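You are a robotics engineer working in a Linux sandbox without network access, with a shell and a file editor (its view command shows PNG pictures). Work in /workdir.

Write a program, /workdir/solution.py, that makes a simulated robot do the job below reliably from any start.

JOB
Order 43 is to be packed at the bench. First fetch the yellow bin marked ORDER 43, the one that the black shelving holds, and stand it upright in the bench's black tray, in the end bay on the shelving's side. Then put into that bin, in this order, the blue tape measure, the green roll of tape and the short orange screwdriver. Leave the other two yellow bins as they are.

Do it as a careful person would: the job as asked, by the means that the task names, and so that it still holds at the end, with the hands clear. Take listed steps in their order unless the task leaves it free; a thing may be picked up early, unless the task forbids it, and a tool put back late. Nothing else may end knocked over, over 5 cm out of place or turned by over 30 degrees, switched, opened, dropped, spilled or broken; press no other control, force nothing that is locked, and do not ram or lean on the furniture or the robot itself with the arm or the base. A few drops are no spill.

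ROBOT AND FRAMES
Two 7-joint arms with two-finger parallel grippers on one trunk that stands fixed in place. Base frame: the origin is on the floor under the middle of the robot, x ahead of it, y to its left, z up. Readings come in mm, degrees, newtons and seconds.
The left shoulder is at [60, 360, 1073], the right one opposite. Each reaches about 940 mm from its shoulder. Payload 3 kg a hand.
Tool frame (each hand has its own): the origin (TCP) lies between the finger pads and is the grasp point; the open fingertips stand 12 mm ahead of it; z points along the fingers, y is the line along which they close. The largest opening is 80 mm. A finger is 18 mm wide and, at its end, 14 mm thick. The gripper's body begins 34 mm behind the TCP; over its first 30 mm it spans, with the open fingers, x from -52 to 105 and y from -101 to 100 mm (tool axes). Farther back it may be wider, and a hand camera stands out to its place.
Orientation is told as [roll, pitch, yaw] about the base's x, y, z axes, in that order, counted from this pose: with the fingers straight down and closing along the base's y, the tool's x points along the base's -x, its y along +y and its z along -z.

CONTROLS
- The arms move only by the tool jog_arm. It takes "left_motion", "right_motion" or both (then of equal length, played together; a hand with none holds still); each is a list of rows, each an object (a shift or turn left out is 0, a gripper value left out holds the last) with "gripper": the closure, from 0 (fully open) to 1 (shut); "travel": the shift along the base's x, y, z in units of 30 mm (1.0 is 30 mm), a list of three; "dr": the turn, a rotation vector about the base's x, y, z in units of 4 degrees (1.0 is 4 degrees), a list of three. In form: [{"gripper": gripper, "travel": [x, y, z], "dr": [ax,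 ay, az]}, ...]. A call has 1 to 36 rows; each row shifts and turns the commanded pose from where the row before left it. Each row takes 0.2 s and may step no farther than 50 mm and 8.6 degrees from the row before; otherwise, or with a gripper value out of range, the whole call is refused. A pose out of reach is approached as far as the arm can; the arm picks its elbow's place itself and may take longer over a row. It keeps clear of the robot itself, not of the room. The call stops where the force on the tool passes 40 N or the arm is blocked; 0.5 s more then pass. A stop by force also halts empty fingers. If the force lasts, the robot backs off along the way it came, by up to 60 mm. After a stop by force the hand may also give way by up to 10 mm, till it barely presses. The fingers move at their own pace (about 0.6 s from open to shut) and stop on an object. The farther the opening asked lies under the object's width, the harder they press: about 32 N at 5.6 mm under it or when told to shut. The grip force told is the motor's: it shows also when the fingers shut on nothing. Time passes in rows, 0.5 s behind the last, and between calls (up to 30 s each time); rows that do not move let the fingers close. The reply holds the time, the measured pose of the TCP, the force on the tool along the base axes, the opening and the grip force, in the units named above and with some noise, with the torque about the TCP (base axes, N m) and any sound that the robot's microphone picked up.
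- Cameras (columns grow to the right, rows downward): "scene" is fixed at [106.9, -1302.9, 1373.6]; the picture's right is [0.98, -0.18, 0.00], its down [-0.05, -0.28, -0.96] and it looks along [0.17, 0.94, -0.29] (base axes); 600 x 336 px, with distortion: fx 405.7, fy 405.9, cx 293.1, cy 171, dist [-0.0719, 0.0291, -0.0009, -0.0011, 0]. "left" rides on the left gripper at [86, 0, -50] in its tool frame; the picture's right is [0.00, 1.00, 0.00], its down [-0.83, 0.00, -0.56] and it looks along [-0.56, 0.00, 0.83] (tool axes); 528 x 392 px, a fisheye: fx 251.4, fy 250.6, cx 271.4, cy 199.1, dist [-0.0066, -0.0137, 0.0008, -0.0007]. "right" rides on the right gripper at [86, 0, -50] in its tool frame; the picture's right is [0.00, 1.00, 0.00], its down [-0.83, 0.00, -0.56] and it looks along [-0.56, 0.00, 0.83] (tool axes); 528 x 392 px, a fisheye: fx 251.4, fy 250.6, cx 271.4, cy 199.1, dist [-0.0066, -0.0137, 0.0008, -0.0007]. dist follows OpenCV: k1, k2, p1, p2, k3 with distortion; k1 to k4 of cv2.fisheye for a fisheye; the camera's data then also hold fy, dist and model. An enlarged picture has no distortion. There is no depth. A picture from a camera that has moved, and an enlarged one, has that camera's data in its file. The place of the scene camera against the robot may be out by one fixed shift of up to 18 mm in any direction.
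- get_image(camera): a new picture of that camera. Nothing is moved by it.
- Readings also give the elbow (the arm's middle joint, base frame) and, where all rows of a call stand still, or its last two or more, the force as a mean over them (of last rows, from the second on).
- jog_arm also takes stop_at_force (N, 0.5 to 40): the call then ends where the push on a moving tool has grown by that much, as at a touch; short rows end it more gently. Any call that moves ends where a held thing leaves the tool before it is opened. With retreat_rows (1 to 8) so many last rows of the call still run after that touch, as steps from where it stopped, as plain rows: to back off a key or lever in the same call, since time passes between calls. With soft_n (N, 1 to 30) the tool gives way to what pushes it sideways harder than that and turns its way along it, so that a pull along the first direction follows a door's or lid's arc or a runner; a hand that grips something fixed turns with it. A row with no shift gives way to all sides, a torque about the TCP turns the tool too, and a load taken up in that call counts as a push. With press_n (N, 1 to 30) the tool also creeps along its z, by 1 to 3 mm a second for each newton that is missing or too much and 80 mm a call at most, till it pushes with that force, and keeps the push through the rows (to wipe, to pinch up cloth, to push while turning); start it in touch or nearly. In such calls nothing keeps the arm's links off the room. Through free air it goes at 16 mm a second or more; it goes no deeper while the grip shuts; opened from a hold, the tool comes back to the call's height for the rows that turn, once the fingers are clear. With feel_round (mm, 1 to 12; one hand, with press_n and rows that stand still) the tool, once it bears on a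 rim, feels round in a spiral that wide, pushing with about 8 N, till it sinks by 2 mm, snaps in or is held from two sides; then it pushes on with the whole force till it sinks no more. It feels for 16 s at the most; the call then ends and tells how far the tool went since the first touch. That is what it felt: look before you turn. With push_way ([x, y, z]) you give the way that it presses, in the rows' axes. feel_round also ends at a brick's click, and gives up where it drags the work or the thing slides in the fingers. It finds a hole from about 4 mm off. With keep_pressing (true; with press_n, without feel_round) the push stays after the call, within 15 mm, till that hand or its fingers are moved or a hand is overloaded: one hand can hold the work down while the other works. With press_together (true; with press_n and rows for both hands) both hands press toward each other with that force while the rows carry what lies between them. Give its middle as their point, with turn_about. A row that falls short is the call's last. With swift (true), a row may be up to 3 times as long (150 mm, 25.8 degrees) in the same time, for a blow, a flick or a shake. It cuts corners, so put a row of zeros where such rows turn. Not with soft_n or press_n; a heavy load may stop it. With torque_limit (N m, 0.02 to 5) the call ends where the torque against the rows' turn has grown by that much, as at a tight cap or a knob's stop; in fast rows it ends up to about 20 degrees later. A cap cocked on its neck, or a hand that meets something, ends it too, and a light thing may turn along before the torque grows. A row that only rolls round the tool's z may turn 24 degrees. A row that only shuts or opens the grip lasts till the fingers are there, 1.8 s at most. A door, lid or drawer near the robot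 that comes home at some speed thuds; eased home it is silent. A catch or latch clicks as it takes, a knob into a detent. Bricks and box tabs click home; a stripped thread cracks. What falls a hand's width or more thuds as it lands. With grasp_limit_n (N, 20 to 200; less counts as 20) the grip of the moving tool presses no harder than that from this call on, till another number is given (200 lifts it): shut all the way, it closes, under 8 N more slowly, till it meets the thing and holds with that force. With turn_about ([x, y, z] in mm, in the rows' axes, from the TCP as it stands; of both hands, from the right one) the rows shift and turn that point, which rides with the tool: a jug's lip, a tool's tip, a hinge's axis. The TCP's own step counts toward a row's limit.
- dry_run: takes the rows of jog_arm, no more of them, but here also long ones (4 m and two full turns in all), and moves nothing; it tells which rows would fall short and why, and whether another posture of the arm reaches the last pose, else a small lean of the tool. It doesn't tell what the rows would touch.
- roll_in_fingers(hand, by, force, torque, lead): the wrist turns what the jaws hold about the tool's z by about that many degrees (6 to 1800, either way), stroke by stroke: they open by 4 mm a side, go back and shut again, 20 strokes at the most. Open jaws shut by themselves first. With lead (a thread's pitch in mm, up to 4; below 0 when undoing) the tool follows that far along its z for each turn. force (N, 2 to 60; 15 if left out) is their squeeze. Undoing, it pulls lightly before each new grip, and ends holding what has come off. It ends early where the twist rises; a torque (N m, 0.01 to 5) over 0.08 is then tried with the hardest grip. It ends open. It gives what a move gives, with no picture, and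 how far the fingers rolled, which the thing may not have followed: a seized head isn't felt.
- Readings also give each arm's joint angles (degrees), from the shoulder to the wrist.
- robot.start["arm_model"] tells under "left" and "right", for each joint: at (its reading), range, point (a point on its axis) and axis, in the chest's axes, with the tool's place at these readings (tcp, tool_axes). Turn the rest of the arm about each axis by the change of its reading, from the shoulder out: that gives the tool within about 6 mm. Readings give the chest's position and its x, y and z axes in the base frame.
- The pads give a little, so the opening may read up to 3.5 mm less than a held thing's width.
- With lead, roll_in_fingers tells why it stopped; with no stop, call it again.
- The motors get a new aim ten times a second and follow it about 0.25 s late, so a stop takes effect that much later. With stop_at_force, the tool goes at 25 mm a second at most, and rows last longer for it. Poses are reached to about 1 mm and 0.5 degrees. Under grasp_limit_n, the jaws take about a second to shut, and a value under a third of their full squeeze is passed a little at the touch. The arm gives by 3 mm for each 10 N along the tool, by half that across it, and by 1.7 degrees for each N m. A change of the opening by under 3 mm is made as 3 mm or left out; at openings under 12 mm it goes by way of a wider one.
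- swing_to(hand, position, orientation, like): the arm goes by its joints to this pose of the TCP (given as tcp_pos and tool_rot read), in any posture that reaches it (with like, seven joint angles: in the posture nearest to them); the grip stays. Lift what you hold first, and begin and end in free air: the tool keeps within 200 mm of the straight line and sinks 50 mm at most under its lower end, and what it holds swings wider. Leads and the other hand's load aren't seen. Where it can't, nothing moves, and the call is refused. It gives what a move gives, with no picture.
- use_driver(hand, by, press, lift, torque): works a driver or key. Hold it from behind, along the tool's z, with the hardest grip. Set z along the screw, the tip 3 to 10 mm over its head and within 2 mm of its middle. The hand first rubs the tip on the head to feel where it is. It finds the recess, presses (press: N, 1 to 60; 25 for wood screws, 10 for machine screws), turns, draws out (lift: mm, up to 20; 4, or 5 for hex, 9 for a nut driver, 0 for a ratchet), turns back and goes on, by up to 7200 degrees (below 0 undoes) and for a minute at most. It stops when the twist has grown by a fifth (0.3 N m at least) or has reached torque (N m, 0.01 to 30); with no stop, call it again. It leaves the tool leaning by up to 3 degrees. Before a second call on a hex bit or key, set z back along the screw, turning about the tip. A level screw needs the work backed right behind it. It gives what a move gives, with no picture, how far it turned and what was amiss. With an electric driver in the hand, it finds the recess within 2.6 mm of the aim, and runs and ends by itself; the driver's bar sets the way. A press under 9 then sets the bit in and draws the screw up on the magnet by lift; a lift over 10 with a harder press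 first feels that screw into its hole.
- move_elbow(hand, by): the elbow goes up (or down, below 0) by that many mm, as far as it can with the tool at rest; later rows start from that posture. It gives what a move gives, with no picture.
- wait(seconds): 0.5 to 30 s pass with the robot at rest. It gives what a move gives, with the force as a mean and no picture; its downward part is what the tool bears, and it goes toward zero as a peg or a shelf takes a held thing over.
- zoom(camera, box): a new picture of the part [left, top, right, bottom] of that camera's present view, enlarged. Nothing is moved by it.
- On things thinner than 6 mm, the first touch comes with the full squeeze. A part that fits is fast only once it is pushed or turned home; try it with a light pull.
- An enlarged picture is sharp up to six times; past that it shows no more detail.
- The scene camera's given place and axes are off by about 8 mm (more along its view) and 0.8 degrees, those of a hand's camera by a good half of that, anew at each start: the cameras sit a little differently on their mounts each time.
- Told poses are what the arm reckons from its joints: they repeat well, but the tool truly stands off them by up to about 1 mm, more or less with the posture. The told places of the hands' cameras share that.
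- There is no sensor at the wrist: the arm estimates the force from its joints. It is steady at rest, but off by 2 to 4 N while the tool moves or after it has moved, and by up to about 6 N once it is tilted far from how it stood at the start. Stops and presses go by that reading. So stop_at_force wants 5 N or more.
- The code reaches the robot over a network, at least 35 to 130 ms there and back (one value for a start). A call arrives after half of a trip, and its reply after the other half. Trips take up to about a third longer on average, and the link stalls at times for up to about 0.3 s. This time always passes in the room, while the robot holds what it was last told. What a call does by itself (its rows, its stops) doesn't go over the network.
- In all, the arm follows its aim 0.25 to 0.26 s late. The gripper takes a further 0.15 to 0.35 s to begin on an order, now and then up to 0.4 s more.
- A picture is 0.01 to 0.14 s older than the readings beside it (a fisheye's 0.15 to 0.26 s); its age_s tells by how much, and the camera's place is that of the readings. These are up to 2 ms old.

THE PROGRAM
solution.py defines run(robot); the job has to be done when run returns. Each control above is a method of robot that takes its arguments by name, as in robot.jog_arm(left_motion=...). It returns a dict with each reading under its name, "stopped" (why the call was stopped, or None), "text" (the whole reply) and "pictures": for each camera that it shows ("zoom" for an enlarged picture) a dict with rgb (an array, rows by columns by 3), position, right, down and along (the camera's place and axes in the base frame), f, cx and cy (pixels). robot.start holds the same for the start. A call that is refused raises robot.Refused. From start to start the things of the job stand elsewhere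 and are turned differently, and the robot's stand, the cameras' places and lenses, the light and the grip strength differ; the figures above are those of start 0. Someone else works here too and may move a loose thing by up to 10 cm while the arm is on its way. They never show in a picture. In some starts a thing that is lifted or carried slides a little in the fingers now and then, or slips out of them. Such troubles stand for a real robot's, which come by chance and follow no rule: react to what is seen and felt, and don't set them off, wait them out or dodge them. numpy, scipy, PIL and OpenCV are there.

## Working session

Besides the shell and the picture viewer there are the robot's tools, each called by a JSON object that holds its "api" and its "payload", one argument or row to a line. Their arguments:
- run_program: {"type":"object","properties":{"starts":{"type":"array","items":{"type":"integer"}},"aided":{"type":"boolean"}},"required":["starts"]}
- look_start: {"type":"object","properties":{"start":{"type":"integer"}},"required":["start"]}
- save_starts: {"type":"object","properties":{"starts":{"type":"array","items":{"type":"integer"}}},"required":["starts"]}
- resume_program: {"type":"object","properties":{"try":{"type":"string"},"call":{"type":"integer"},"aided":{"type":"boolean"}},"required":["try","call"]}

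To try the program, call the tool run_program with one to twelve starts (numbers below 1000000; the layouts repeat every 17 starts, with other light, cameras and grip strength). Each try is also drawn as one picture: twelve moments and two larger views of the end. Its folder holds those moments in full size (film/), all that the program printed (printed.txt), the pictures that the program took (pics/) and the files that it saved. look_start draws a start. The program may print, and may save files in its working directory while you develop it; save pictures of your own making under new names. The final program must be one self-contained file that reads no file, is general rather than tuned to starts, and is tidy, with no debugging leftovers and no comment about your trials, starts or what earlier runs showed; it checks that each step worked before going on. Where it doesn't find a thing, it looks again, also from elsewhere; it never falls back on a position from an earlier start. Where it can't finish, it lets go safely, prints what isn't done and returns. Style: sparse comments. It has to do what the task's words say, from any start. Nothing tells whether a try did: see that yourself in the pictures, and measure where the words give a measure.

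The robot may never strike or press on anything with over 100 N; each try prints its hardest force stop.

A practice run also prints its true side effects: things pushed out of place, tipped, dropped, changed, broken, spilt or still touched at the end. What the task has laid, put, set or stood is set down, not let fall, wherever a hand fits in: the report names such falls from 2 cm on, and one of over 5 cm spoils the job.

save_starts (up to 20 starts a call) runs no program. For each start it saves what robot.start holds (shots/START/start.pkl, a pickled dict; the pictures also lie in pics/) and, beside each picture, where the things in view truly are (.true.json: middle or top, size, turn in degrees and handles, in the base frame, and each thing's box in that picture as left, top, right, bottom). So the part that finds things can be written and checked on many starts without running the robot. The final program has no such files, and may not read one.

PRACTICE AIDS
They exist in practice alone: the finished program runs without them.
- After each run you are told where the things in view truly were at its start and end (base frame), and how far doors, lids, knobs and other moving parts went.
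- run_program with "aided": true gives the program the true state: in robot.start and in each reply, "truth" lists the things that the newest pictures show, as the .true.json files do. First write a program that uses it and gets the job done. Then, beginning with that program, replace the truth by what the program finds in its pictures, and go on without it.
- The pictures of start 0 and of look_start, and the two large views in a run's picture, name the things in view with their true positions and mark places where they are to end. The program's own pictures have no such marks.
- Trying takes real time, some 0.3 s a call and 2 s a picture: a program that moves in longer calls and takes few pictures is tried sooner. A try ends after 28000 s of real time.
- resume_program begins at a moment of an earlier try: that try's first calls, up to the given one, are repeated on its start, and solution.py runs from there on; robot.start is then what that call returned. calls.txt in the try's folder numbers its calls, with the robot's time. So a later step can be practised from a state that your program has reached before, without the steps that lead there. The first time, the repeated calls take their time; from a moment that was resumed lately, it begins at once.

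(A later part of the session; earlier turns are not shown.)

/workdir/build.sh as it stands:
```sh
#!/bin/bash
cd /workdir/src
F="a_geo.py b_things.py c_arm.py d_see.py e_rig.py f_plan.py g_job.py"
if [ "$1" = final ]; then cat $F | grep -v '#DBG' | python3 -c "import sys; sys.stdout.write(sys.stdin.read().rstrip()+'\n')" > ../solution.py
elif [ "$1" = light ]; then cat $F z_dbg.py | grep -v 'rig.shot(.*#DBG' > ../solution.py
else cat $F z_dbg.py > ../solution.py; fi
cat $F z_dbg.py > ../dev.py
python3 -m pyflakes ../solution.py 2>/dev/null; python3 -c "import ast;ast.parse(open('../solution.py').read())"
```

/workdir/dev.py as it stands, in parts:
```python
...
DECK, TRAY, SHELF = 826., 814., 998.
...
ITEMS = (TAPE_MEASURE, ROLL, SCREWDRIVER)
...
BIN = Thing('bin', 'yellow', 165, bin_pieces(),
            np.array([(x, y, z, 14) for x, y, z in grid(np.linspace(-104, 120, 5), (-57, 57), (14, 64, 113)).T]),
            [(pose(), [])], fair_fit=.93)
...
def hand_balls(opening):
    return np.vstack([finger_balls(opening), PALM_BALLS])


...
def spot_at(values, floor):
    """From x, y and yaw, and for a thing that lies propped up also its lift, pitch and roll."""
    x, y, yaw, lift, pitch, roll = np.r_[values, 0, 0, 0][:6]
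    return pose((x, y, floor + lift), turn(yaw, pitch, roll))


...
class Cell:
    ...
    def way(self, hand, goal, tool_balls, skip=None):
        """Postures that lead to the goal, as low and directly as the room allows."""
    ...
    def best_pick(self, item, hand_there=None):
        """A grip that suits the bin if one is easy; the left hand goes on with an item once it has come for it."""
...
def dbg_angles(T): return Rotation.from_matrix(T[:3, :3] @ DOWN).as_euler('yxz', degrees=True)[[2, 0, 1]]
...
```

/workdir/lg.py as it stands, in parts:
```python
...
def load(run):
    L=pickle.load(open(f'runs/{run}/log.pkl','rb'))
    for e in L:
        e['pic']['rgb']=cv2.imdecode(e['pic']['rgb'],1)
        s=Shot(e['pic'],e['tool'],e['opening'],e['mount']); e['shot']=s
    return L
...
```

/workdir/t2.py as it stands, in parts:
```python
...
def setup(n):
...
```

{"api": "run_program", "payload": {
  "starts": [342,343,344,345,346,347,348,349],
  "aided": true
}}

```text
start 342: the program ran to its end; ended at 587 s after 331 calls; force stops 0; side effects: none; picture: runs/060_start342/film.png
truly, at the start (base frame, mm): parts bin middle [120.0, -833.0, 1061.0], turned -179.0 degrees; right tray bay top [433.0, -306.0, 814.0], turned -90.0 degrees; tape measure middle [771.0, -76.0, 859.0], turned -138.0 degrees; yellow bin top [120.0, -819.0, 1002.0], turned -179.0 degrees; insulating tape middle [832.0, 111.0, 835.0], turned -86.0 degrees; stubby screwdriver middle [637.0, 53.0, 842.0], turned -7.0 degrees
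truly, at the end (base frame, mm): parts bin middle [434.0, -304.0, 877.0], turned 90.0 degrees; right tray bay top [433.0, -306.0, 814.0], turned -90.0 degrees; tape measure middle [361.0, -325.0, 851.0], turned -89.0 degrees; yellow bin top [448.0, -304.0, 818.0], turned 90.0 degrees; insulating tape middle [443.0, -329.0, 827.0], turned 168.0 degrees; stubby screwdriver middle [445.0, -315.0, 847.0], turned 82.0 degrees
truly, parts that move: tare key slides from 0 (shut) to 2 (open) mm: -0 at the start, -0 to -0 on the way, -0 at the end; clamp lever turns from 0 (shut) to 75 (open) degrees: 0 at the start, 0 to 0 on the way, 0 at the end; tablet holder slides from 0 (shut) to 60 (open) mm: -0 at the start, -0 to -0 on the way, -0 at the end
Order 43 is packed.

start 343: the program ran to its end; ended at 420 s after 229 calls; force stops 0; side effects: none; picture: runs/060_start343/film.png
truly, at the start (base frame, mm): parts bin middle [120.0, -833.0, 1061.0], turned -179.0 degrees; right tray bay top [433.0, -306.0, 814.0], turned -90.0 degrees; tape measure middle [812.0, 28.0, 859.0], turned 2.0 degrees; yellow bin top [120.0, -819.0, 1002.0], turned -179.0 degrees; insulating tape middle [803.0, -66.0, 835.0], turned 115.0 degrees; stubby screwdriver middle [864.0, 145.0, 842.0], turned -135.0 degrees
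truly, at the end (base frame, mm): parts bin middle [433.0, -312.0, 877.0], turned 88.0 degrees; right tray bay top [433.0, -306.0, 814.0], turned -90.0 degrees; tape measure middle [370.0, -325.0, 834.0], turned 88.0 degrees; yellow bin top [446.0, -312.0, 818.0], turned 88.0 degrees; insulating tape middle [362.0, -333.0, 859.0], turned 50.0 degrees; stubby screwdriver middle [436.0, -321.0, 834.0], turned 92.0 degrees
truly, parts that move: tare key slides from 0 (shut) to 2 (open) mm: -0 at the start, -0 to -0 on the way, -0 at the end; clamp lever turns from 0 (shut) to 75 (open) degrees: 0 at the start, 0 to 0 on the way, 0 at the end; tablet holder slides from 0 (shut) to 60 (open) mm: -0 at the start, -0 to -0 on the way, -0 at the end; remote power key slides from 0 (shut) to 2 (open) mm: -0 at the start, -0 to -0 on the way, -0 at the end
Order 43 is packed.

start 344: the program ran to its end; ended at 388 s after 215 calls; force stops 0; side effects: none; picture: runs/060_start344/film.png
truly, at the start (base frame, mm): parts bin middle [120.0, -833.0, 1061.0], turned -179.0 degrees; right tray bay top [433.0, -306.0, 814.0], turned -90.0 degrees; tape measure middle [643.0, -29.0, 859.0], turned 28.0 degrees; yellow bin top [120.0, -819.0, 1002.0], turned -179.0 degrees; insulating tape middle [877.0, -63.0, 835.0], turned -63.0 degrees; stubby screwdriver middle [831.0, 67.0, 842.0], turned 41.0 degrees
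truly, at the end (base frame, mm): parts bin middle [431.0, -307.0, 877.0], turned 90.0 degrees; right tray bay top [433.0, -306.0, 814.0], turned -90.0 degrees; tape measure middle [372.0, -323.0, 834.0], turned 93.0 degrees; yellow bin top [444.0, -307.0, 818.0], turned 90.0 degrees; insulating tape middle [367.0, -326.0, 859.0], turned -162.0 degrees; stubby screwdriver middle [435.0, -310.0, 834.0], turned 92.0 degrees
truly, parts that move: tare key slides from 0 (shut) to 2 (open) mm: -0 at the start, -0 to -0 on the way, -0 at the end; clamp lever turns from 0 (shut) to 75 (open) degrees: 0 at the start, 0 to 0 on the way, 0 at the end; tablet holder slides from 0 (shut) to 60 (open) mm: -0 at the start, -0 to -0 on the way, -0 at the end
Order 43 is packed.

start 345: the program ran to its end; ended at 470 s after 259 calls; force stops 0; side effects: none; picture: runs/060_start345/film.png
truly, at the start (base frame, mm): parts bin middle [120.0, -833.0, 1061.0], turned -179.0 degrees; right tray bay top [433.0, -306.0, 814.0], turned -90.0 degrees; tape measure middle [889.0, -129.0, 859.0], turned -168.0 degrees; yellow bin top [120.0, -819.0, 1002.0], turned -179.0 degrees; insulating tape middle [905.0, 129.0, 835.0], turned 24.0 degrees; stubby screwdriver middle [810.0, -50.0, 842.0], turned 81.0 degrees
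truly, at the end (base frame, mm): parts bin middle [433.0, -305.0, 877.0], turned 90.0 degrees; right tray bay top [433.0, -306.0, 814.0], turned -90.0 degrees; tape measure middle [372.0, -322.0, 834.0], turned 89.0 degrees; yellow bin top [447.0, -305.0, 818.0], turned 90.0 degrees; insulating tape middle [366.0, -327.0, 859.0], turned 114.0 degrees; stubby screwdriver middle [450.0, -314.0, 834.0], turned 87.0 degrees
truly, parts that move: tare key slides from 0 (shut) to 2 (open) mm: -0 at the start, -0 to -0 on the way, -0 at the end; clamp lever turns from 0 (shut) to 75 (open) degrees: 0 at the start, 0 to 0 on the way, 0 at the end; tablet holder slides from 0 (shut) to 60 (open) mm: -0 at the start, -0 to -0 on the way, -0 at the end; remote power key slides from 0 (shut) to 2 (open) mm: -0 at the start, -0 to -0 on the way, -0 at the end; down key slides from 0 (shut) to 2 (open) mm: -0 at the start, -0 to -0 on the way, -0 at the end; lift key slides from 0 (shut) to 2 (open) mm: -0 at the start, -0 to -0 on the way, -0 at the end
Order 43 is packed.

start 346: the program ran to its end; ended at 340 s after 186 calls; force stops 0; side effects: none; picture: runs/060_start346/film.png
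truly, at the start (base frame, mm): parts bin middle [120.0, -833.0, 1061.0], turned -179.0 degrees; right tray bay top [433.0, -306.0, 814.0], turned -90.0 degrees; tape measure middle [650.0, -190.0, 859.0], turned -160.0 degrees; yellow bin top [120.0, -819.0, 1002.0], turned -179.0 degrees; insulating tape middle [832.0, -19.0, 835.0], turned 136.0 degrees; stubby screwdriver middle [647.0, -47.0, 842.0], turned -127.0 degrees
truly, at the end (base frame, mm): parts bin middle [432.0, -309.0, 877.0], turned 90.0 degrees; right tray bay top [433.0, -306.0, 814.0], turned -90.0 degrees; tape measure middle [358.0, -320.0, 852.0], turned -92.0 degrees; yellow bin top [446.0, -309.0, 818.0], turned 90.0 degrees; insulating tape middle [933.0, -25.0, 835.0], turned 117.0 degrees; stubby screwdriver middle [647.0, -47.0, 842.0], turned -127.0 degrees; tare key middle [272.0, 550.0, 869.0], slid to -0.0 (shut 0.0, open 2.0)
truly, parts that move: tare key slides from 0 (shut) to 2 (open) mm: -0 at the start, -0 to -0 on the way, -0 at the end; clamp lever turns from 0 (shut) to 75 (open) degrees: 0 at the start, 0 to 0 on the way, 0 at the end; tablet holder slides from 0 (shut) to 60 (open) mm: -0 at the start, -0 to -0 on the way, -0 at the end
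NoWay: the roll of tape lies where no hand can take it.
NoWay: the roll of tape lies where no hand can take it.
NoWay: the roll of tape lies where no hand can take it.
Not in place: roll of tape, screwdriver.

start 347: the program ran to its end; ended at 412 s after 230 calls; force stops 0; side effects: none; picture: runs/060_start347/film.png
truly, at the start (base frame, mm): parts bin middle [170.0, -783.0, 1061.0], turned -179.0 degrees; right tray bay top [483.0, -256.0, 814.0], turned -90.0 degrees; tape measure middle [681.0, -127.0, 861.0], turned 40.0 degrees; yellow bin top [170.0, -769.0, 1002.0], turned -179.0 degrees; insulating tape middle [725.0, 10.0, 835.0], turned 47.0 degrees; stubby screwdriver middle [911.0, -83.0, 842.0], turned -16.0 degrees
truly, at the end (base frame, mm): parts bin middle [484.0, -252.0, 877.0], turned 90.0 degrees; right tray bay top [483.0, -256.0, 814.0], turned -90.0 degrees; tape measure middle [422.0, -269.0, 834.0], turned 89.0 degrees; yellow bin top [498.0, -252.0, 818.0], turned 90.0 degrees; insulating tape middle [421.0, -274.0, 859.0], turned -7.0 degrees; stubby screwdriver middle [493.0, -256.0, 834.0], turned 91.0 degrees
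truly, parts that move: clamp lever turns from 0 (shut) to 75 (open) degrees: 0 at the start, 0 to 0 on the way, 0 at the end; tablet holder slides from 0 (shut) to 60 (open) mm: -0 at the start, -0 to -0 on the way, -0 at the end
Order 43 is packed.

start 348: the program ran to its end; ended at 544 s after 298 calls; force stops 0; side effects: insulating tape was let fall 3 cm into its place; picture: runs/060_start348/film.png
truly, at the start (base frame, mm): parts bin middle [120.0, -833.0, 1061.0], turned -179.0 degrees; right tray bay top [433.0, -306.0, 814.0], turned -90.0 degrees; tape measure middle [801.0, -51.0, 859.0], turned -85.0 degrees; yellow bin top [120.0, -819.0, 1002.0], turned -179.0 degrees; insulating tape middle [667.0, 98.0, 835.0], turned 62.0 degrees; stubby screwdriver middle [870.0, 24.0, 842.0], turned -116.0 degrees
truly, at the end (base frame, mm): parts bin middle [431.0, -308.0, 877.0], turned 89.0 degrees; right tray bay top [433.0, -306.0, 814.0], turned -90.0 degrees; tape measure middle [353.0, -317.0, 852.0], turned 86.0 degrees; yellow bin top [444.0, -309.0, 818.0], turned 89.0 degrees; insulating tape middle [438.0, -334.0, 827.0], turned 4.0 degrees; stubby screwdriver middle [437.0, -317.0, 853.0], turned 91.0 degrees
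truly, parts that move: tare key slides from 0 (shut) to 2 (open) mm: -0 at the start, -0 to -0 on the way, -0 at the end; clamp lever turns from 0 (shut) to 75 (open) degrees: 0 at the start, 0 to 0 on the way, 0 at the end; tablet holder slides from 0 (shut) to 60 (open) mm: -0 at the start, -0 to -0 on the way, -0 at the end
Order 43 is packed.

start 349: the program ran to its end; ended at 531 s after 305 calls; force stops 0; side effects: none; picture: runs/060_start349/film.png
truly, at the start (base frame, mm): parts bin middle [120.0, -833.0, 1061.0], turned -179.0 degrees; right tray bay top [433.0, -306.0, 814.0], turned -90.0 degrees; tape measure middle [843.0, -157.0, 859.0], turned 104.0 degrees; yellow bin top [120.0, -819.0, 1002.0], turned -179.0 degrees; insulating tape middle [690.0, -61.0, 835.0], turned -9.0 degrees; stubby screwdriver middle [882.0, 35.0, 842.0], turned -110.0 degrees
truly, at the end (base frame, mm): parts bin middle [432.0, -305.0, 877.0], turned 90.0 degrees; right tray bay top [433.0, -306.0, 814.0], turned -90.0 degrees; tape measure middle [369.0, -320.0, 834.0], turned 90.0 degrees; yellow bin top [445.0, -305.0, 818.0], turned 90.0 degrees; insulating tape middle [361.0, -327.0, 859.0], turned -40.0 degrees; stubby screwdriver middle [441.0, -311.0, 834.0], turned 90.0 degrees
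truly, parts that move: tare key slides from 0 (shut) to 2 (open) mm: -0 at the start, -0 to -0 on the way, -0 at the end; clamp lever turns from 0 (shut) to 75 (open) degrees: 0 at the start, 0 to 0 on the way, 0 at the end; tablet holder slides from 0 (shut) to 60 (open) mm: -0 at the start, -0 to -0 on the way, -0 at the end
Order 43 is packed.
```

```bash
cd /workdir; grep -E "roll|SCATT|LOST|PACK" runs/060_start346/dbg.txt | cut -c1-190 | head -30; echo; grep -E "roll|SCATT|LOST|PACK|drop|lowered|TOUCH|grip" runs/060_start348/dbg.txt | sed -n '/PACK/,$p' | cut -c1-190 | head -40; sed -n 662,793p final_v2.py
```

```text
[92s c54] seen roll of tape [831.  -20.5 826. ] 50.9 rest 0 fit 0.80 err [-1.  -1.5] -0.0 tilt 0
[122s c70] SCATTERED tape measure [688.1 -69.9 957.1]
[134s c78] seen roll of tape [0. 0. 0.] 0.0 rest 0 fit 0 err [-933.   25.] -0.0 tilt 0
[160s c90] LOST [805.3 -64.5 941.8]
[164s c92] SCATTERED tape measure [ 739.6 -108.2  962.2]
[175s c100] seen roll of tape [933.8 -26.4 826. ] 105.9 rest 0 fit 0.68 err [ 0.8 -1.4] -0.0 tilt 0
[196s c111] seen roll of tape [934.  -26.3 826. ] 8.3 rest 0 fit 0.67 err [ 1.  -1.3] -0.0 tilt 0
[215s c122] seen roll of tape [933.5 -26.1 826. ] 19.4 rest 0 fit 0.68 err [ 0.5 -1.1] -0.0 tilt 0
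[215s c122] PACKING
[231s c130] seen roll of tape [933.5 -26.  826. ] 116.4 rest 0 fit 0.67 err [ 0.5 -1. ] -0.0 tilt 0
[253s c141] seen roll of tape [933.6 -26.  826. ] 25.9 rest 0 fit 0.68 err [ 0.6 -1. ] -0.0 tilt 0
[316s c173] seen roll of tape [932.9 -26.7 826. ] 93.4 rest 0 fit 0.82 err [-0.1 -1.7] -0.0 tilt 0
[332s c183] seen roll of tape [932.9 -26.6 826. ] 45.3 rest 0 fit 0.84 err [-0.1 -1.6] -0.0 tilt 0

[263s c147] PACKING
[278s c155] seen roll of tape [665.1 100.5 826. ] 13.4 rest 0 fit 0.62 err [-1.9  2.5] -0.0 tilt 0
[304s c168] seen roll of tape [665.2 100.2 826. ] 121.6 rest 0 fit 0.62 err [-1.8  2.2] 0.0 tilt 0
[317s c173] grip 31.90 42.90
[328s c179] drop [[75. 20. 50.]] [90.3  0.   0. ] -1.22
[341s c183] lowered right above goal [ 0.1  0.3 -0.7] expected -1.22
[351s c190] pick roll of tape right True cost 2.35 [667.3  99.1 845.1] [151.6  10.    0. ] [  39.    43.5    1.5   75.2  -12.2   58.2 -105.5]
[357s c194] seen roll of tape [664.4  98.8 826. ] 13.5 rest 0 fit 0.75 err [-2.6  0.8] -0.0 tilt 0
[357s c194] pick roll of tape right True cost 0.19 [666.5  97.8 845.1] [153.5  10.    0. ] [  38.5   42.9    1.9   76.3  -12.5   57.4 -107.2]
[360s c197] seen roll of tape [664.2  99.2 826. ] -10.5 rest 0 fit 0.76 err [-2.8  1.2] -0.0 tilt 0
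[360s c197] pick roll of tape right True cost 0.32 [666.3  98.  845.1] [149.5  10.    0. ] [  39.2   43.5    1.2   75.   -12.    58.6 -103.4]
[368s c200] grip 60.90 42.50
[379s c206] drop [[-9. 26. 36.]] [89.9 20.   0. ] -8.94
[387s c210] >> jog_arm stopped in row 8 (right hand): TOUCH; 
[390s c210] lowered right above goal [ 0.6  1.3 13.6] expected -8.94
[395s c214] drop [[61. 24. 44.]] [89.6 12.5  0. ] 0.09
[402s c217] >> jog_arm stopped in row 3 (right hand): TOUCH; 
[403s c217] lowered right above goal [ 0.8  0.2 44.5] expected 0.09
[408s c221] drop [[-9. 26. 36.]] [89.8 20.   0. ] -8.94
[417s c225] >> jog_arm stopped in row 8 (right hand): TOUCH; 
[419s c225] lowered right above goal [ 0.5  0.1 13.3] expected -8.94
[429s c232] in bin roll of tape 1 0.20
[467s c256] grip 42.90 40.40
[476s c262] >> jog_arm stopped in row 16 (left hand): TOUCH; 
[480s c262] lowered left above goal [-0.2 -0.1  3.8] expected 4
[506s c278] grip 34.50 43.50
[519s c285] drop [[-9. 34. 34.]] [89.6 25.   0. ] -11.42
[528s c289] >> jog_arm stopped in row 6 (right hand): TOUCH; 
[530s c289] lowered right above goal [ 0.   0.6 16.1] expected -11.42
    cost: float


class Cell:
    """What is known of the workplace, and plans for it."""

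    def __init__(self, rig):
        self.rig = rig
        self.bay = None
        self.other_bins = []
        self.lying = {}     # thing: (spot, index of its rest)

    def pose_of(self, thing):
        spot, rest = self.lying[thing]
        return spot @ thing.rests[rest][0]

    def in_bay(self, thing):
        corners = BIN_CORNERS if thing is BIN else [(0, 0, 0)]
        return (np.abs(placed(np.linalg.inv(self.bay) @ self.pose_of(thing), corners)) < BAY_LIMITS).all()

    def bin_on_shelf(self):
        return BIN not in self.lying or self.pose_of(BIN)[2, 3] > (TRAY + SHELF) / 2

    def on_bench(self, spot):
        """Whether the spot is on the bench and outside the bin."""
        x, y, _ = (spot - self.bay)[:3, 3]
        in_bin = np.abs(np.linalg.inv(self.pose_of(BIN)) @ spot)[:2, 3] < (120, 64)
        return x < 505 and y > -105 and not in_bin.all()

    def bay_point(self, x, y, z):
        return placed(self.bay, [(x, y, z)])[0]

    def floor_under(self, point):
        x, y, _ = point - self.bay[:3, 3]
        return max((b[2] for a, b in TOPS if a[0] < x < b[0] and a[1] < y < b[1]), default=DECK)

    def gaps(self, balls, skip=None):
        """How far the balls are from the things around and from the tops below."""
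        boxes, tops = [box for T in self.other_bins for box in boxes_at(T, BIN_OUTSIDE)], []
        if self.bay is not None:
            boxes += boxes_at(self.bay, FITTINGS)
            tops += boxes_at(self.bay, TOPS + DIVIDERS)
        if BIN in self.lying and skip is not BIN:
            boxes += boxes_at(self.pose_of(BIN), BIN_WALLS)
        items = [balls_at(self.pose_of(item), item.balls) for item in ITEMS if item in self.lying and item is not skip]
        around = np.minimum(box_gaps(balls, boxes), ball_gaps(balls, np.vstack([NO_BALLS, *items])))
        return around.min(-1), box_gaps(balls, tops).min(-1)

    def room(self, hand, q, tool_balls, skip=None, other_arm=NO_BALLS):
        arm = self.rig.arms[hand]
        tool = balls_at(arm.pose(q), tool_balls)
        balls = np.concatenate([arm.balls(q)[..., 3:, :] + [0, 0, 0, 10], tool], -2)
        around, below = self.gaps(balls, skip)
        own = ball_gaps(tool, beads(arm.shoulder - [0, 0, 300], arm.shoulder, 90)).min(-1)
        return np.min([around, own, ball_gaps(balls, other_arm).min(-1)], 0), below

    def way(self, hand, goal, tool_balls, skip=None):
        """Postures that lead to the goal, as low and directly as the room allows."""
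        arm, start = self.rig.arms[hand], self.rig.joints(hand)
        ends, other = arm.pose(np.array([start, goal])), OTHER[hand]
        other_arm = np.vstack([self.rig.arms[other].balls(self.rig.joints(other)) + [0, 0, 0, 20],
                               balls_at(self.rig.tool(other), beads((0, -60, -60), (0, 60, -60), 100))])
        at_ends = np.min(self.room(hand, np.array([start, goal]), tool_balls, skip, other_arm), 0)
        at_ends -= 1 + .2 * np.abs(at_ends)
        legs = int(np.ceil(max(np.abs(goal - start).max() / 70, distance(*ends) / 250, .1)))
        line = np.linspace(start, goal, legs + 1)
        first, last = ends[:, :3, 3]
        best = -np.inf, None
        # The hand is raised and drawn in on its way, and does its turning over the whole of it or a part.
        detours = itertools.product((0, 40, 80, 130, 200, 300), (0, 70, 150), ((0, 1), (.7, 1), (0, .3)))
        for lift, pull, part in sorted(detours, key=lambda way: way[0] + way[1] / 2 - 20 * np.ptp(way[2])):
            places = first + np.linspace(*part, legs + 1)[:, None] * (last - first)
            inward = (arm.shoulder + [300, 0, 0] - places) * [1, 1, 0]
            places += pull * inward / np.maximum(np.linalg.norm(inward, axis=1, keepdims=True), 150)
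            places[:, 2] = np.maximum(places[:, 2], min(first[2], last[2]) + lift)
            way = np.vstack([start, arm.solve(line, pose(places, arm.pose(line)[:, :3, :3]), 12, SWING_BEND)[0], goal])
            way = way[np.r_[True, np.abs(np.diff(way[:-1], axis=0)).max(1) > 3, True]]
            if len(way) > 2 and np.abs(way[-1] - way[-2]).max() < 3:
                way = np.delete(way, -2, 0)
            dense = np.vstack([np.linspace(a, b, int(np.abs(b - a).max() / 2.5) + 3) for a, b in zip(way, way[1:])])
            room = np.min(self.room(hand, dense, tool_balls, skip, other_arm), 0)
            # A tight end excuses a tight way only near to it.
            wanted = (at_ends + distance(arm.pose(dense)[:, None], ends) / 8).min(1)
            wanted = np.minimum(wanted, np.clip(at_ends.min(), 15, 30))
            if (room >= np.minimum(wanted, 6)).all() and (room - wanted).min() > best[0]:
                best = (room - wanted).min(), way[1:]
            if best[0] >= 0:
                break
        if best[1] is None:
            raise NoWay(f'no free way for the {hand} arm')
        return best[1]

    def posture(self, hand, goals, tool_balls, costs=0., skip=None, least=25.):
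        """The best free posture for any of the goals."""
        arm = self.rig.arms[hand]
        q, index = arm.postures(goals)
        if len(q):
            room = np.minimum(*self.room(hand, q, tool_balls, skip))
            cost = (np.broadcast_to(costs, len(goals))[index] + arm.strain(q) + np.maximum(least + 25 - room, 0) / 10
                    + np.abs(q - self.rig.joints(hand)).max(1) / 100 + 1e3 * ((room < least) | (q[:, 3] < SWING_BEND)))
            if cost.min() < 1e3:
                return q[cost.argmin()]
        raise NoWay(f'no free posture for the {hand} arm')

    def outlook(self, hand, point, yaws, pitches, distances):
        """A posture in which the camera looks at the point; earlier values are preferred."""
        yaw, pitch, away = grid(yaws, pitches, distances)
        camera = self.rig.cameras[hand]
        goals = tool_pose((0, 0, 0), yaw, pitch)
        goals[:, :3, 3] = point - placed(goals, (camera[:3, 3] + away[:, None] * camera[:3, 2])[:, None])[:, 0]
        order = grid(*(range(len(values)) for values in (yaws, pitches, distances))).sum(0)
        return self.posture(hand, goals, hand_balls(80), order)

    def approaches(self, hand, grasps, costs, tool_balls, skip):
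        """The cheapest grasp that the arm can go straight into: its index, the posture before it, its cost."""
        arm, best = self.rig.arms[hand], (None, None, np.inf)
        order = np.argsort(costs)
        for chunk in np.array_split(order, len(order) // 100 + 1):
            if not len(chunk) or costs[chunk[0]] > best[2]:
                break
            q, index = arm.postures(grasps[chunk])
            if not len(q):
                continue
            index = chunk[index]
            way, good = arm.follow(q, backed(grasps[index], HOVER))
            around, below = np.min(self.room(hand, way, tool_balls, skip), -1)
            stay = np.abs(way[:, -1] - self.rig.joints(hand)).max(1)
            cost = (costs[index] + arm.strain(way).max(1) + np.maximum(25 - around, 0) ** 2 / 40
                    + np.minimum(stay, 30) / 15 + stay / 200)
            stretched = way[:, -1, 3] < SWING_BEND - 8 * (stay < 25)
            cost[~good | stretched | (around < 4) | (below < 2)] = np.inf
            if cost.min() < best[2]:
```

View /workdir/runs/060_start346/film.png

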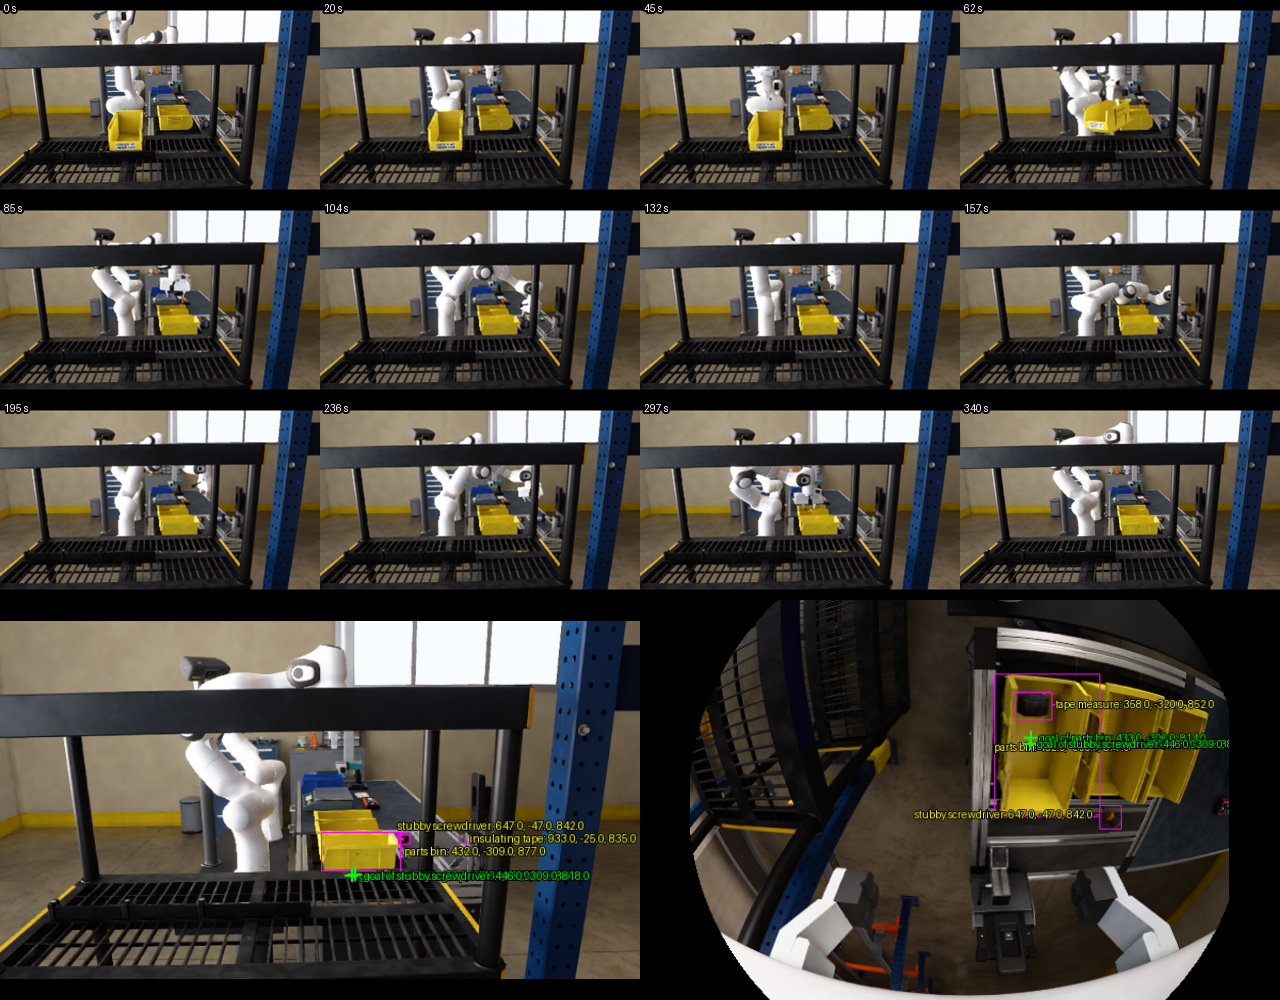

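```bash
cd /workdir; sed -n '/^\[92s/,/^\[175s/p' runs/060_start346/dbg.txt | cut -c1-170; python3 - <<'E'
import pickle
L=pickle.load(open('/workdir/runs/060_start346/log.pkl','rb'))
last=None
for e in L:
    t={x['name']:(x['centre'],x['yaw']) for x in e['truth'] or [] if x['name'] in('insulating tape','tape measure')}
    if e['n']!=last and e['n']<105: print(e['n'],e['tag'],t)
    last=e['n']
E
python3 - <<'E'
# earlier moves of untouched items, as seen in the aided logs
import pickle,glob,numpy as np
for d in sorted(glob.glob('/workdir/runs/0[345]*_start*/log.pkl')):
    try: L=pickle.load(open(d,'rb'))
    except Exception: continue
    txt=open(d.replace('log.pkl','dbg.txt')).read()
    if 'SCATT' in txt or 'BEHIND' in txt or 'DROPPED' in txt: continue
    for name,short in (('insulating tape','roll of tape'),('tape measure','tape measure'),('stubby screwdriver','screwdriver')):
        prev=None
        for e in L:
            if short not in e['lying'] and prev is not None and not e['tag'].endswith(short): pass
            c=[x['centre'] for x in e['truth'] or [] if x['name']==name]
            if not c: continue
            c=np.array(c[0])
            if prev is not None and np.linalg.norm(c-prev[0])>12:
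                grips=[l for l in txt.split('\n') if '] grip ' in l and prev[1]<=int(l.split(' c')[1].split(']')[0])<=e['n']]
                if not grips and abs(c[2]-prev[0][2])<3 and c[0]>600: print(d.split('/')[3],short,prev[0][:2],'->',c[:2],'%.0f'%np.linalg.norm(c-prev[0]),'reach %.0f'%min(np.linalg.norm(c-[60,s*360,1073]) for s in(1,-1)))
                break
            prev=(c,e['n'])
E
```

```text
[92s c54] seen tape measure [ 650.  -191.5  826. ] -160.1 rest 0 fit 0.86 err [-0.  -1.5] -0.1 tilt 1
[92s c54] seen roll of tape [831.  -20.5 826. ] 50.9 rest 0 fit 0.80 err [-1.  -1.5] -0.0 tilt 0
[92s c54] seen screwdriver [647.  -49.2 826. ] -127.9 rest 0 fit 0.82 err [-0.  -2.2] -0.9 tilt 0
[92s c54] pick tape measure right True cost 1.72 [ 650.  -191.5  871. ] [19.9 20.   0. ] [17.  35.9 -0.8 81.  -0.7 83.1 -3.3]
[98s c57] seen tape measure [ 649.1 -191.8  826. ] -159.9 rest 0 fit 0.68 err [-0.9 -1.8] 0.1 tilt 1
[98s c57] pick tape measure right True cost 0.62 [ 649.1 -191.8  871. ] [20.1 20.   0. ] [17.1 35.7 -0.8 81.3 -0.8 82.9 -3.5]
[101s c60] seen tape measure [ 648.7 -191.4  826. ] -159.6 rest 0 fit 0.69 err [-1.3 -1.4] 0.4 tilt 1
[101s c60] pick tape measure right True cost 0.99 [ 648.7 -191.4  871. ] [20.4 20.   0. ] [17.3 35.7 -0.9 81.4 -0.9 82.9 -3.7]
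[110s c63] grip 32.00 24.90
[122s c70] SCATTERED tape measure [688.1 -69.9 957.1]
[134s c78] seen tape measure [837.2 -37.  826. ] 140.9 rest 1 fit 0.73 err [-1.8 -2. ] -178.1 tilt 103
[134s c78] seen roll of tape [0. 0. 0.] 0.0 rest 0 fit 0 err [-933.   25.] -0.0 tilt 0
[134s c78] seen screwdriver [647.1 -49.3 826. ] -127.3 rest 0 fit 0.83 err [ 0.1 -2.3] -0.3 tilt 0
[134s c78] pick tape measure right True cost 9.52 [837.2 -37.  871. ] [140.9  25.    0. ] [  46.6   63.1  -36.4   49.8    9.6   63.2 -113.8]
[143s c82] seen tape measure [840.2 -37.8 826. ] 142.2 rest 1 fit 0.60 err [ 1.2 -2.8] -176.8 tilt 103
[143s c82] pick tape measure right False cost 3.27 [840.2 -37.8 871. ] [142.2  30.    0. ] [  50.3   61.5  -38.2   56.4    5.6   57.4 -111.8]
[148s c85] seen tape measure [839.7 -37.8 826. ] 141.9 rest 1 fit 0.56 err [ 0.7 -2.8] -177.1 tilt 103
[148s c85] pick tape measure right False cost 3.11 [839.7 -37.8 871. ] [141.9  30.    0. ] [  50.3   61.5  -38.2   56.2    5.6   57.6 -111.5]
[157s c88] grip 31.90 24.80
[159s c90] >> swing_to stopped (right hand): the held thing left the tool; the commanded pose is now the measured one
[160s c90] LOST [805.3 -64.5 941.8]
[164s c92] SCATTERED tape measure [ 739.6 -108.2  962.2]
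[175s c100] seen tape measure [814.5 -50.4 826. ] 139.9 rest 1 fit 0.74 err [-2.5 -2.4] -177.1 tilt 103
19 cal {'tape measure': ([650.0, -190.0, 859.0], -160.0), 'insulating tape': ([832.0, -19.0, 835.0], 136.0)}
24 seen bin {'tape measure': ([650.0, -190.0, 859.0], -160.0), 'insulating tape': ([832.0, -19.0, 835.0], 136.0)}
29 seen bin {'tape measure': ([650.0, -190.0, 859.0], -160.0), 'insulating tape': ([832.0, -19.0, 835.0], 136.0)}
32 seen bin {'tape measure': ([650.0, -190.0, 859.0], -160.0), 'insulating tape': ([832.0, -19.0, 835.0], 136.0)}
50 seen bin {'tape measure': ([650.0, -190.0, 859.0], -160.0), 'insulating tape': ([832.0, -19.0, 835.0], 136.0)}
54 seen tape measure {'tape measure': ([650.0, -190.0, 859.0], -160.0), 'insulating tape': ([832.0, -19.0, 835.0], 136.0)}
57 seen tape measure {'tape measure': ([650.0, -190.0, 859.0], -160.0), 'insulating tape': ([832.0, -19.0, 835.0], 136.0)}
60 seen tape measure {'tape measure': ([650.0, -190.0, 859.0], -160.0), 'insulating tape': ([832.0, -19.0, 835.0], 136.0)}
78 seen tape measure {'tape measure': ([839.0, -35.0, 860.0], -41.0), 'insulating tape': ([933.0, -25.0, 835.0], 117.0)}
82 seen tape measure {'tape measure': ([839.0, -35.0, 860.0], -41.0), 'insulating tape': ([933.0, -25.0, 835.0], 117.0)}
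85 seen tape measure {'tape measure': ([839.0, -35.0, 860.0], -41.0), 'insulating tape': ([933.0, -25.0, 835.0], 117.0)}
100 seen tape measure {'tape measure': ([817.0, -48.0, 860.0], -43.0), 'insulating tape': ([933.0, -25.0, 835.0], 117.0)}
104 seen tape measure {'tape measure': ([817.0, -48.0, 860.0], -43.0), 'insulating tape': ([933.0, -25.0, 835.0], 117.0)}
033_start250 screwdriver [697. -58.] -> [735.  -2.] 68 reach 798
033_start256 roll of tape [ 816. -205.] -> [ 868. -162.] 67 reach 865
051_start301 screwdriver [697. -58.] -> [ 649. -123.] 81 reach 676
051_start303 roll of tape [868. -71.] -> [833.   9.] 87 reach 882
052_start304 screwdriver [863. -83.] -> [896.   6.] 95 reach 937
052_start309 roll of tape [803. -66.] -> [ 806. -129.] 63 reach 816
056_start320 roll of tape [868. -71.] -> [ 843. -118.] 53 reach 853
056_start321 roll of tape [677. -27.] -> [732. -14.] 57 reach 792
056_start328 roll of tape [905. 129.] -> [855. 201.] 88 reach 845
056_start330 roll of tape [725.  10.] -> [720. -87.] 97 reach 753
```

```bash
cd /workdir; cat t21.py | head -40; sed -n 266,358p final_v2.py; nproc
```

```text
from t2 import *
def plan(job,it):
    rig,cell=job.rig,job.cell; o=''
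    for k in range(3):
        p=cell.best_pick(it); o+=f" [{p.hand[0]} {'D' if p.direct else 'relay'}]"
        job.park(OTHER[p.hand]); job.go(p.hand,p.hover); setq(rig,p.hand,rig.arms[p.hand].follow(p.hover[None],shifted(backed(p.grasp,15),25*UP)[None])[0][0,-1]); job.trace.clear(); load=balls_at(p.held,it.balls)
        z0=p.grasp[2,3]; arm=rig.arms[p.hand]
        def top(goal,balls):
            w=np.vstack([rig.joints(p.hand),cell.way(p.hand,goal,balls)]); d=np.vstack([np.linspace(a,b,12) for a,b in zip(w,w[1:])]); b=balls_at(arm.pose(d),load); return (b[...,2]-b[...,3]).min(-1).max()-DECK, len(w)-1
        balls=np.vstack([hand_balls(p.width),load])
        if p.direct:
            del cell.lying[it]; above,goal,touch=cell.drop(it,p,it.slots[0][0])
            gate,rise=cell.gate(above,balls); G=np.linalg.inv(cell.bay)@arm.pose(gate)
            o+=f" gate {G[:2,3].round()} under {above[2,3]-G[2,3]:.0f} room {np.min(cell.room('right',gate,balls)):.0f} top %.0f legs %d"%top(gate,balls)+f" q {gate.round().astype(int).tolist()}"
            job.travel('right',gate,load); return o
        g,hover,spot=cell.handover(it,p); rest=cell.lying.pop(it)[1]; o+=" top %.0f legs %d"%top(hover,balls); job.travel(p.hand,hover,load); cell.lying[it]=spot,rest
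    return o+' NOT DIRECT'
if __name__=='__main__':
  for n in map(int,sys.argv[1:]):
    job=setup(n)
    for it in ITEMS:
        try: o=plan(job,it)
        except Trouble as e: o=' TROUBLE '+str(e); job.cell.lying.pop(it,None)
        print(n,it.name[:4],o,flush=True)
class Arm:
    """Kinematics of one arm, for many postures at once."""

    def __init__(self, start, hand):
        model = start['arm_model'][hand]
        chest = pose(start['chest position'], np.array(start['chest axes']).T)
        self.at = np.array(model['at'])
        self.low, self.high = np.array(model['range']).T + [[8, 8, 8, 29, 8, 8, 6], [-8, -8, -8, -8, -8, -6, -6]]
        self.points = placed(chest, model['point'])
        self.axes = np.array(model['axis']) @ chest[:3, :3].T
        self.axes /= np.linalg.norm(self.axes, axis=1, keepdims=True)
        self.twists = np.zeros((7, 4, 4))
        self.twists[:, :3, :3] = np.cross(np.eye(3), self.axes[:, None])
        self.twists[:, :3, 3] = np.cross(self.points, self.axes)
        self.tool = chest @ pose(model['tcp'], Rotation.from_matrix(np.array(model['tool_axes']).T).as_matrix())
        self.shoulder, self.side = self.points[0], np.sign(self.axes[0, 2])
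        self.links = LINK_BALLS[:, 0]
        at_zero = np.linalg.inv(self.frames(np.zeros(7)))[self.links]
        self.link_points = placed(at_zero, (self.shoulder + LINK_BALLS[:, 1:4] * [1, self.side, 1])[:, None])

    def frames(self, q):
        angle = np.radians(q - self.at)[..., None, None]
        steps = np.eye(4) + np.sin(angle) * self.twists + (1 - np.cos(angle)) * (self.twists @ self.twists)
        for i in range(1, 7):
            steps[..., i, :, :] = steps[..., i - 1, :, :] @ steps[..., i, :, :]
        return steps

    def pose(self, q):
        return self.frames(q)[..., 6, :, :] @ self.tool

    def balls(self, q):
        centres = placed(self.frames(q)[..., self.links, :, :], self.link_points)[..., 0, :]
        return np.concatenate([centres, np.broadcast_to(LINK_BALLS[:, 4:], centres.shape[:-1] + (1,))], -1)

    def solve(self, q, goals, rounds=30, bend=0.):
        """The postures nearest to q that reach the goals, and whether they do; bend is the elbow's least."""
        low = np.r_[self.low[:3], max(self.low[3], bend), self.low[4:]]
        for _ in range(rounds):
            F = self.frames(q)
            T = F[:, 6] @ self.tool
            axes = (F[..., :3, :3] @ self.axes[..., None])[..., 0]
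            levers = T[:, None, :3, 3] - placed(F, self.points[:, None])[:, :, 0]
            Jt = np.concatenate([np.cross(axes, levers) / 1000, axes], -1)
            miss = np.c_[(goals - T)[..., :3, 3] / 1000, np.radians(rotation_between(T, goals))]
            step = np.degrees(Jt @ np.linalg.solve(Jt.swapaxes(1, 2) @ Jt + 1e-4 * np.eye(6), miss[..., None]))[..., 0]
            longest = np.abs(step).max(1, keepdims=True)
            q = np.clip(q + step * 15 / np.maximum(longest, 15), low, self.high)
            if longest.max() < .02:
                break
        T = self.pose(q)
        return q, (distance(T, goals) < .5) & (np.linalg.norm(rotation_between(T, goals), axis=-1) < .3)

    def postures(self, goals, swivels=(0, -40, 40)):
        """Elbow-up postures for the goals, with the index of the goal that each one reaches."""
        index = np.repeat(np.arange(len(goals)), len(swivels))
        goals, swivel = goals[index], np.tile(swivels, len(index) // len(swivels))
        wrist = backed(goals, 210)[:, :3, 3] - self.shoulder
        far = np.hypot(wrist[:, 0], wrist[:, 1])
        q = np.zeros((len(goals), 7))
        q[:, 0] = np.degrees(np.arctan2(wrist[:, 1], wrist[:, 0])) * self.side - swivel
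        q[:, 2] = swivel
        q[:, 1] = np.interp(far, [300, 800], [-30, 70]) - np.degrees(np.arctan2(wrist[:, 2], far))
        q[:, 3] = np.interp(far, [300, 600, 800], [160, 105, 45])
        q[:, 5] = np.minimum(q[:, 1] + q[:, 3], 165)
        local = self.pose(q)[:, :3, :3].swapaxes(1, 2) @ goals[:, :3, :3]
        middle = (self.low[6] + self.high[6]) / 2
        q[:, 6] = middle + wrapped(heading(local) * np.sign(self.axes[6] @ self.tool[:3, 2]) - middle)
        q, good = self.solve(np.clip(q, self.low, self.high), goals)
        return q[good], index[good]

    def follow(self, q, goals, steps=3):
        """The postures on the straight way from q to the goals, and whether the way can be gone."""
        first = self.pose(q)
        swing = rotation_between(first, goals)
        way, good = [q], np.ones(len(q), bool)
        for part in np.linspace(0, 1, steps + 1)[1:]:
            axes = Rotation.from_rotvec(part * swing, degrees=True).as_matrix() @ first[:, :3, :3]
            q, reached = self.solve(q, pose((first + part * (goals - first))[:, :3, 3], axes), 8)
            way.append(q)
            good &= reached
        return np.stack(way, 1), good

    def strain(self, q):
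        """A cost for postures near the joints' ends or with the elbow turned aside."""
        room = np.minimum(q - self.low, self.high - q)
        return (np.maximum(12 - room, 0) ** 2).sum(-1) / 30 + (q[..., 2] / 40) ** 2 + (q[..., 4] / 80) ** 2


# ---------------------------------------------------------------- seeing

# hue from, hue to, the same where the picture is overexposed, least saturation in shade and in light, least chroma
COLOURS = {'yellow': (32, 66, 66, .62, .2, 16), 'blue': (216, 248, 248, .38, .18, 15),
           'green': (85, 165, 165, .35, .2, 14), 'orange': (6, 30, 46, .55, .3, 35)}
2
```

```bash
cd /workdir; cat t2.py | head -50; ./build.sh final; cp final_v2.py solution.py; python3 - <<'E'
import json,glob,numpy as np,pickle
rows=[]
for n in range(17):
    try: s=glob.glob(f'shots/{n}/pics/*.true.json')
    except: continue
    seen={}
    for f in s:
        d=json.load(open(f)); d=d if isinstance(d,list) else d.get('things',d)
        for t in d:
            if t['name'] in('tape measure','insulating tape','stubby screwdriver','right tray bay'): seen[t['name']]=t.get('centre') or t.get('top')
    bay=seen.pop('right tray bay',None)
    print(n,bay,[(k[:4],v[:2],'%.0f'%min(np.linalg.norm(np.array(v)-[60,s*360,1073]) for s in(1,-1))) for k,v in seen.items()])
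E
```

```text
from t1 import *
import sys
def setq(rig,h,q):
    T=rig.arms[h].pose(q); rig.state=dict(rig.state)
    rig.state.update({h+'_joint angles':list(q),h+'_tcp_pos':T[:3,3],h+'_tool_rot':Rotation.from_matrix(T[:3,:3]@DOWN).as_euler('xyz',degrees=True)})
def setup(n):
    job=Job(Fake(n)); rig,cell=job.rig,job.cell; T=truth(n); bay=np.array(T['right tray bay']['top'])*[1,1,0]
    cell.bay=pose(bay); cell.other_bins=[pose(bay+(-14,172,TRAY)),pose(bay+(-13,339,TRAY))]
    job.trace=[]; rig.swing=lambda h,q:(setq(rig,h,q),job.trace.append(rig.tool(h)[2,3]),True)[2]
    for h in OTHER: setq(rig,h,cell.posture(h,job.parked(h)[None],hand_balls(80)))
    cell.lying[BIN]=cell.bay@BIN_IN_BAY,0
    for it in ITEMS:
        t=T[TRUE_NAMES[it.name]]; cell.lying[it]=spot_at((*t['centre'][:2],t['yaw']),DECK),0
    return job
def plan(job,it):
    rig,cell=job.rig,job.cell; o=''
    for k in range(3):
        p=cell.best_pick(it); o+=f" [{p.hand[0]} {'D' if p.direct else 'relay'} {p.cost:.1f} {dbg_angles(p.grasp).round().astype(int).tolist()} w{p.width:.0f} sk{wrapped(heading(p.grasp@p.held)-heading(cell.pose_of(it))):.0f}]"
        job.park(OTHER[p.hand]); job.go(p.hand,p.hover); setq(rig,p.hand,rig.arms[p.hand].follow(p.hover[None],shifted(backed(p.grasp,15),25*UP)[None])[0][0,-1]); job.trace.clear(); load=balls_at(p.held,it.balls)
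        if p.direct:
            del cell.lying[it]; above,goal,touch=cell.drop(it,p.held,p.width)
            balls=np.vstack([hand_balls(p.width),load]); gate = shifted(above, (cell.bay_point(235, 20, 0) - above[:3, 3]) * [1, 1, 0])
            path=np.array([shifted(goal,45*UP)*(1-k)+above*k for k in np.linspace(0,1,20)]); o+=f" room {box_gaps(balls_at(path,balls),boxes_at(cell.pose_of(BIN),BIN_WALLS)).min():.0f} c{(goal@p.held)[2,3]-TRAY:.0f}"
            for via in (gate,above): job.travel('right',cell.posture('right',via[None],balls,least=10),load)
            return o+f" z{max(job.trace):.0f} drop {placed(np.linalg.inv(cell.pose_of(BIN)), goal[None, :3, 3])[0]} p{dbg_angles(goal)[1]:.0f} t{touch:.0f}"
        g,hover,spot=cell.handover(it,p); rest=cell.lying.pop(it)[1]; job.travel(p.hand,hover,load); cell.lying[it]=spot,rest
        o+=f" z{max(job.trace):.0f} ->{(spot[:2,3]-cell.bay[:2,3]).round()}"
    return o+' NOT DIRECT'
if __name__=='__main__':
  for n in map(int,sys.argv[1:]):
    job=setup(n)
    for it in ITEMS:
        t=time.time()
        try: o=plan(job,it)
        except Trouble as e: o=' TROUBLE '+str(e); job.cell.lying.pop(it,None)
        print(n,it.name[:4],o,f'{time.time()-t:.1f}s',flush=True)
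0 [483.0, -256.0, 814.0] [('tape', [889.0, -117.0], '890'), ('insu', [837.0, 17.0], '882'), ('stub', [721.0, 172.0], '725')]
1 [483.0, -256.0, 814.0] [('tape', [906.0, -148.0], '898'), ('insu', [816.0, -205.0], '808'), ('stub', [730.0, -87.0], '759')]
2 [433.0, -306.0, 814.0] [('tape', [771.0, -76.0], '795'), ('insu', [832.0, 111.0], '845'), ('stub', [637.0, 53.0], '693')]
3 [433.0, -306.0, 814.0] [('tape', [812.0, 28.0], '849'), ('insu', [803.0, -66.0], '834'), ('stub', [864.0, 145.0], '864')]
4 [433.0, -306.0, 814.0] [('tape', [643.0, -29.0], '704'), ('insu', [877.0, -63.0], '901'), ('stub', [831.0, 67.0], '857')]
5 [433.0, -306.0, 814.0] [('tape', [889.0, -129.0], '887'), ('insu', [905.0, 129.0], '908'), ('stub', [810.0, -50.0], '844')]
6 [433.0, -306.0, 814.0] [('tape', [650.0, -190.0], '650'), ('insu', [832.0, -19.0], '877'), ('stub', [647.0, -47.0], '704')]
7 [483.0, -256.0, 814.0] [('tape', [681.0, -127.0], '696'), ('insu', [725.0, 10.0], '788'), ('stub', [911.0, -83.0], '924')]
8 [433.0, -306.0, 814.0] [('tape', [801.0, -51.0], '831'), ('insu', [667.0, 98.0], '703'), ('stub', [870.0, 24.0], '907')]
9 [433.0, -306.0, 814.0] [('tape', [843.0, -157.0], '837'), ('insu', [690.0, -61.0], '737'), ('stub', [882.0, 35.0], '914')]
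10 [433.0, -306.0, 814.0] [('tape', [698.0, -236.0], '684'), ('insu', [665.0, 45.0], '722'), ('stub', [887.0, -19.0], '924')]
11 [433.0, -306.0, 814.0] [('tape', [728.0, -198.0], '720'), ('insu', [692.0, 29.0], '752'), ('stub', [861.0, 45.0], '891')]
12 [433.0, -306.0, 814.0] [('tape', [856.0, -219.0], '836'), ('insu', [867.0, 23.0], '906'), ('stub', [697.0, -58.0], '742')]
13 [433.0, -256.0, 814.0] [('tape', [709.0, -161.0], '712'), ('insu', [839.0, 179.0], '834'), ('stub', [898.0, 23.0], '932')]
14 [433.0, -306.0, 814.0] [('tape', [755.0, -7.0], '808'), ('insu', [868.0, -71.0], '891'), ('stub', [747.0, -80.0], '777')]
15 [433.0, -306.0, 814.0] [('tape', [631.0, -190.0], '632'), ('insu', [677.0, -27.0], '740'), ('stub', [863.0, -83.0], '880')]
16 [483.0, -256.0, 814.0] [('tape', [687.0, -150.0], '695'), ('insu', [882.0, 179.0], '875'), ('stub', [681.0, -3.0], '753')]
```

```bash
cd /workdir; cat > t31.py <<'E'
from t21 import *
import multiprocessing as mp
def ok(a):
    k,x,y,yaw=a; it=ITEMS[k]
    job=setup(0); cell=job.cell; cell.lying={BIN:cell.lying[BIN]}
    cell.lying[it]=spot_at((x,y,yaw),DECK),0
    try:
        p=cell.best_pick(it); job.cell.way(p.hand,p.hover,hand_balls(80)); return p.hand[0]+'%2.0f'%dbg_angles(p.grasp)[1]
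    except Trouble: return ' . '
if __name__=='__main__':
  with mp.Pool(2) as P:
    for k,yaws in ((1,(0,)),(0,(0,45,90,135)),(2,(0,45,90,135,180,225,270,315))):
        for yaw in yaws:
            xs=range(870,941,10)
            print(ITEMS[k].name[:6],'%3d'%yaw,' '.join(P.map(ok,[(k,x,-5,yaw) for x in xs])),flush=True)
    print('reach     ',' '.join('%.0f'%np.linalg.norm([x-60,355,235]) for x in xs))
E
time python3 t31.py
```

```text
roll o   0 r30 r35 r40 r50  .   .   .   . 
tape m   0 r30 r30 r40 r40 r40 r50  .   . 
tape m  45 r40 r40 r40 r40 r40 r50  .   . 
tape m  90 r50 r50 r50 r50 r50  .   .   . 
tape m 135 l40 l40 l40 l40 l50  .   .   . 
screwd   0 r20 r20 r30 r30 r40 r40  .   . 
screwd  45 r20 r30 r30 r40 r40 r40  .   . 
screwd  90 r40 r40 r40 r50 r50  .   .   . 
screwd 135 l40 l40 r40  .   .   .   .   . 
screwd 180 r30 r40 r40  .   .   .   .   . 
screwd 225 r40 r40 r40  .   .   .   .   . 
screwd 270 l50 l50 l50 l50 l50  .   .   . 
screwd 315 l20 l30 l30 l40 l40  .   .   . 
reach      915 924 933 942 951 960 969 978
real	3m13.859s
user	6m1.671s
sys	0m1.873s
```

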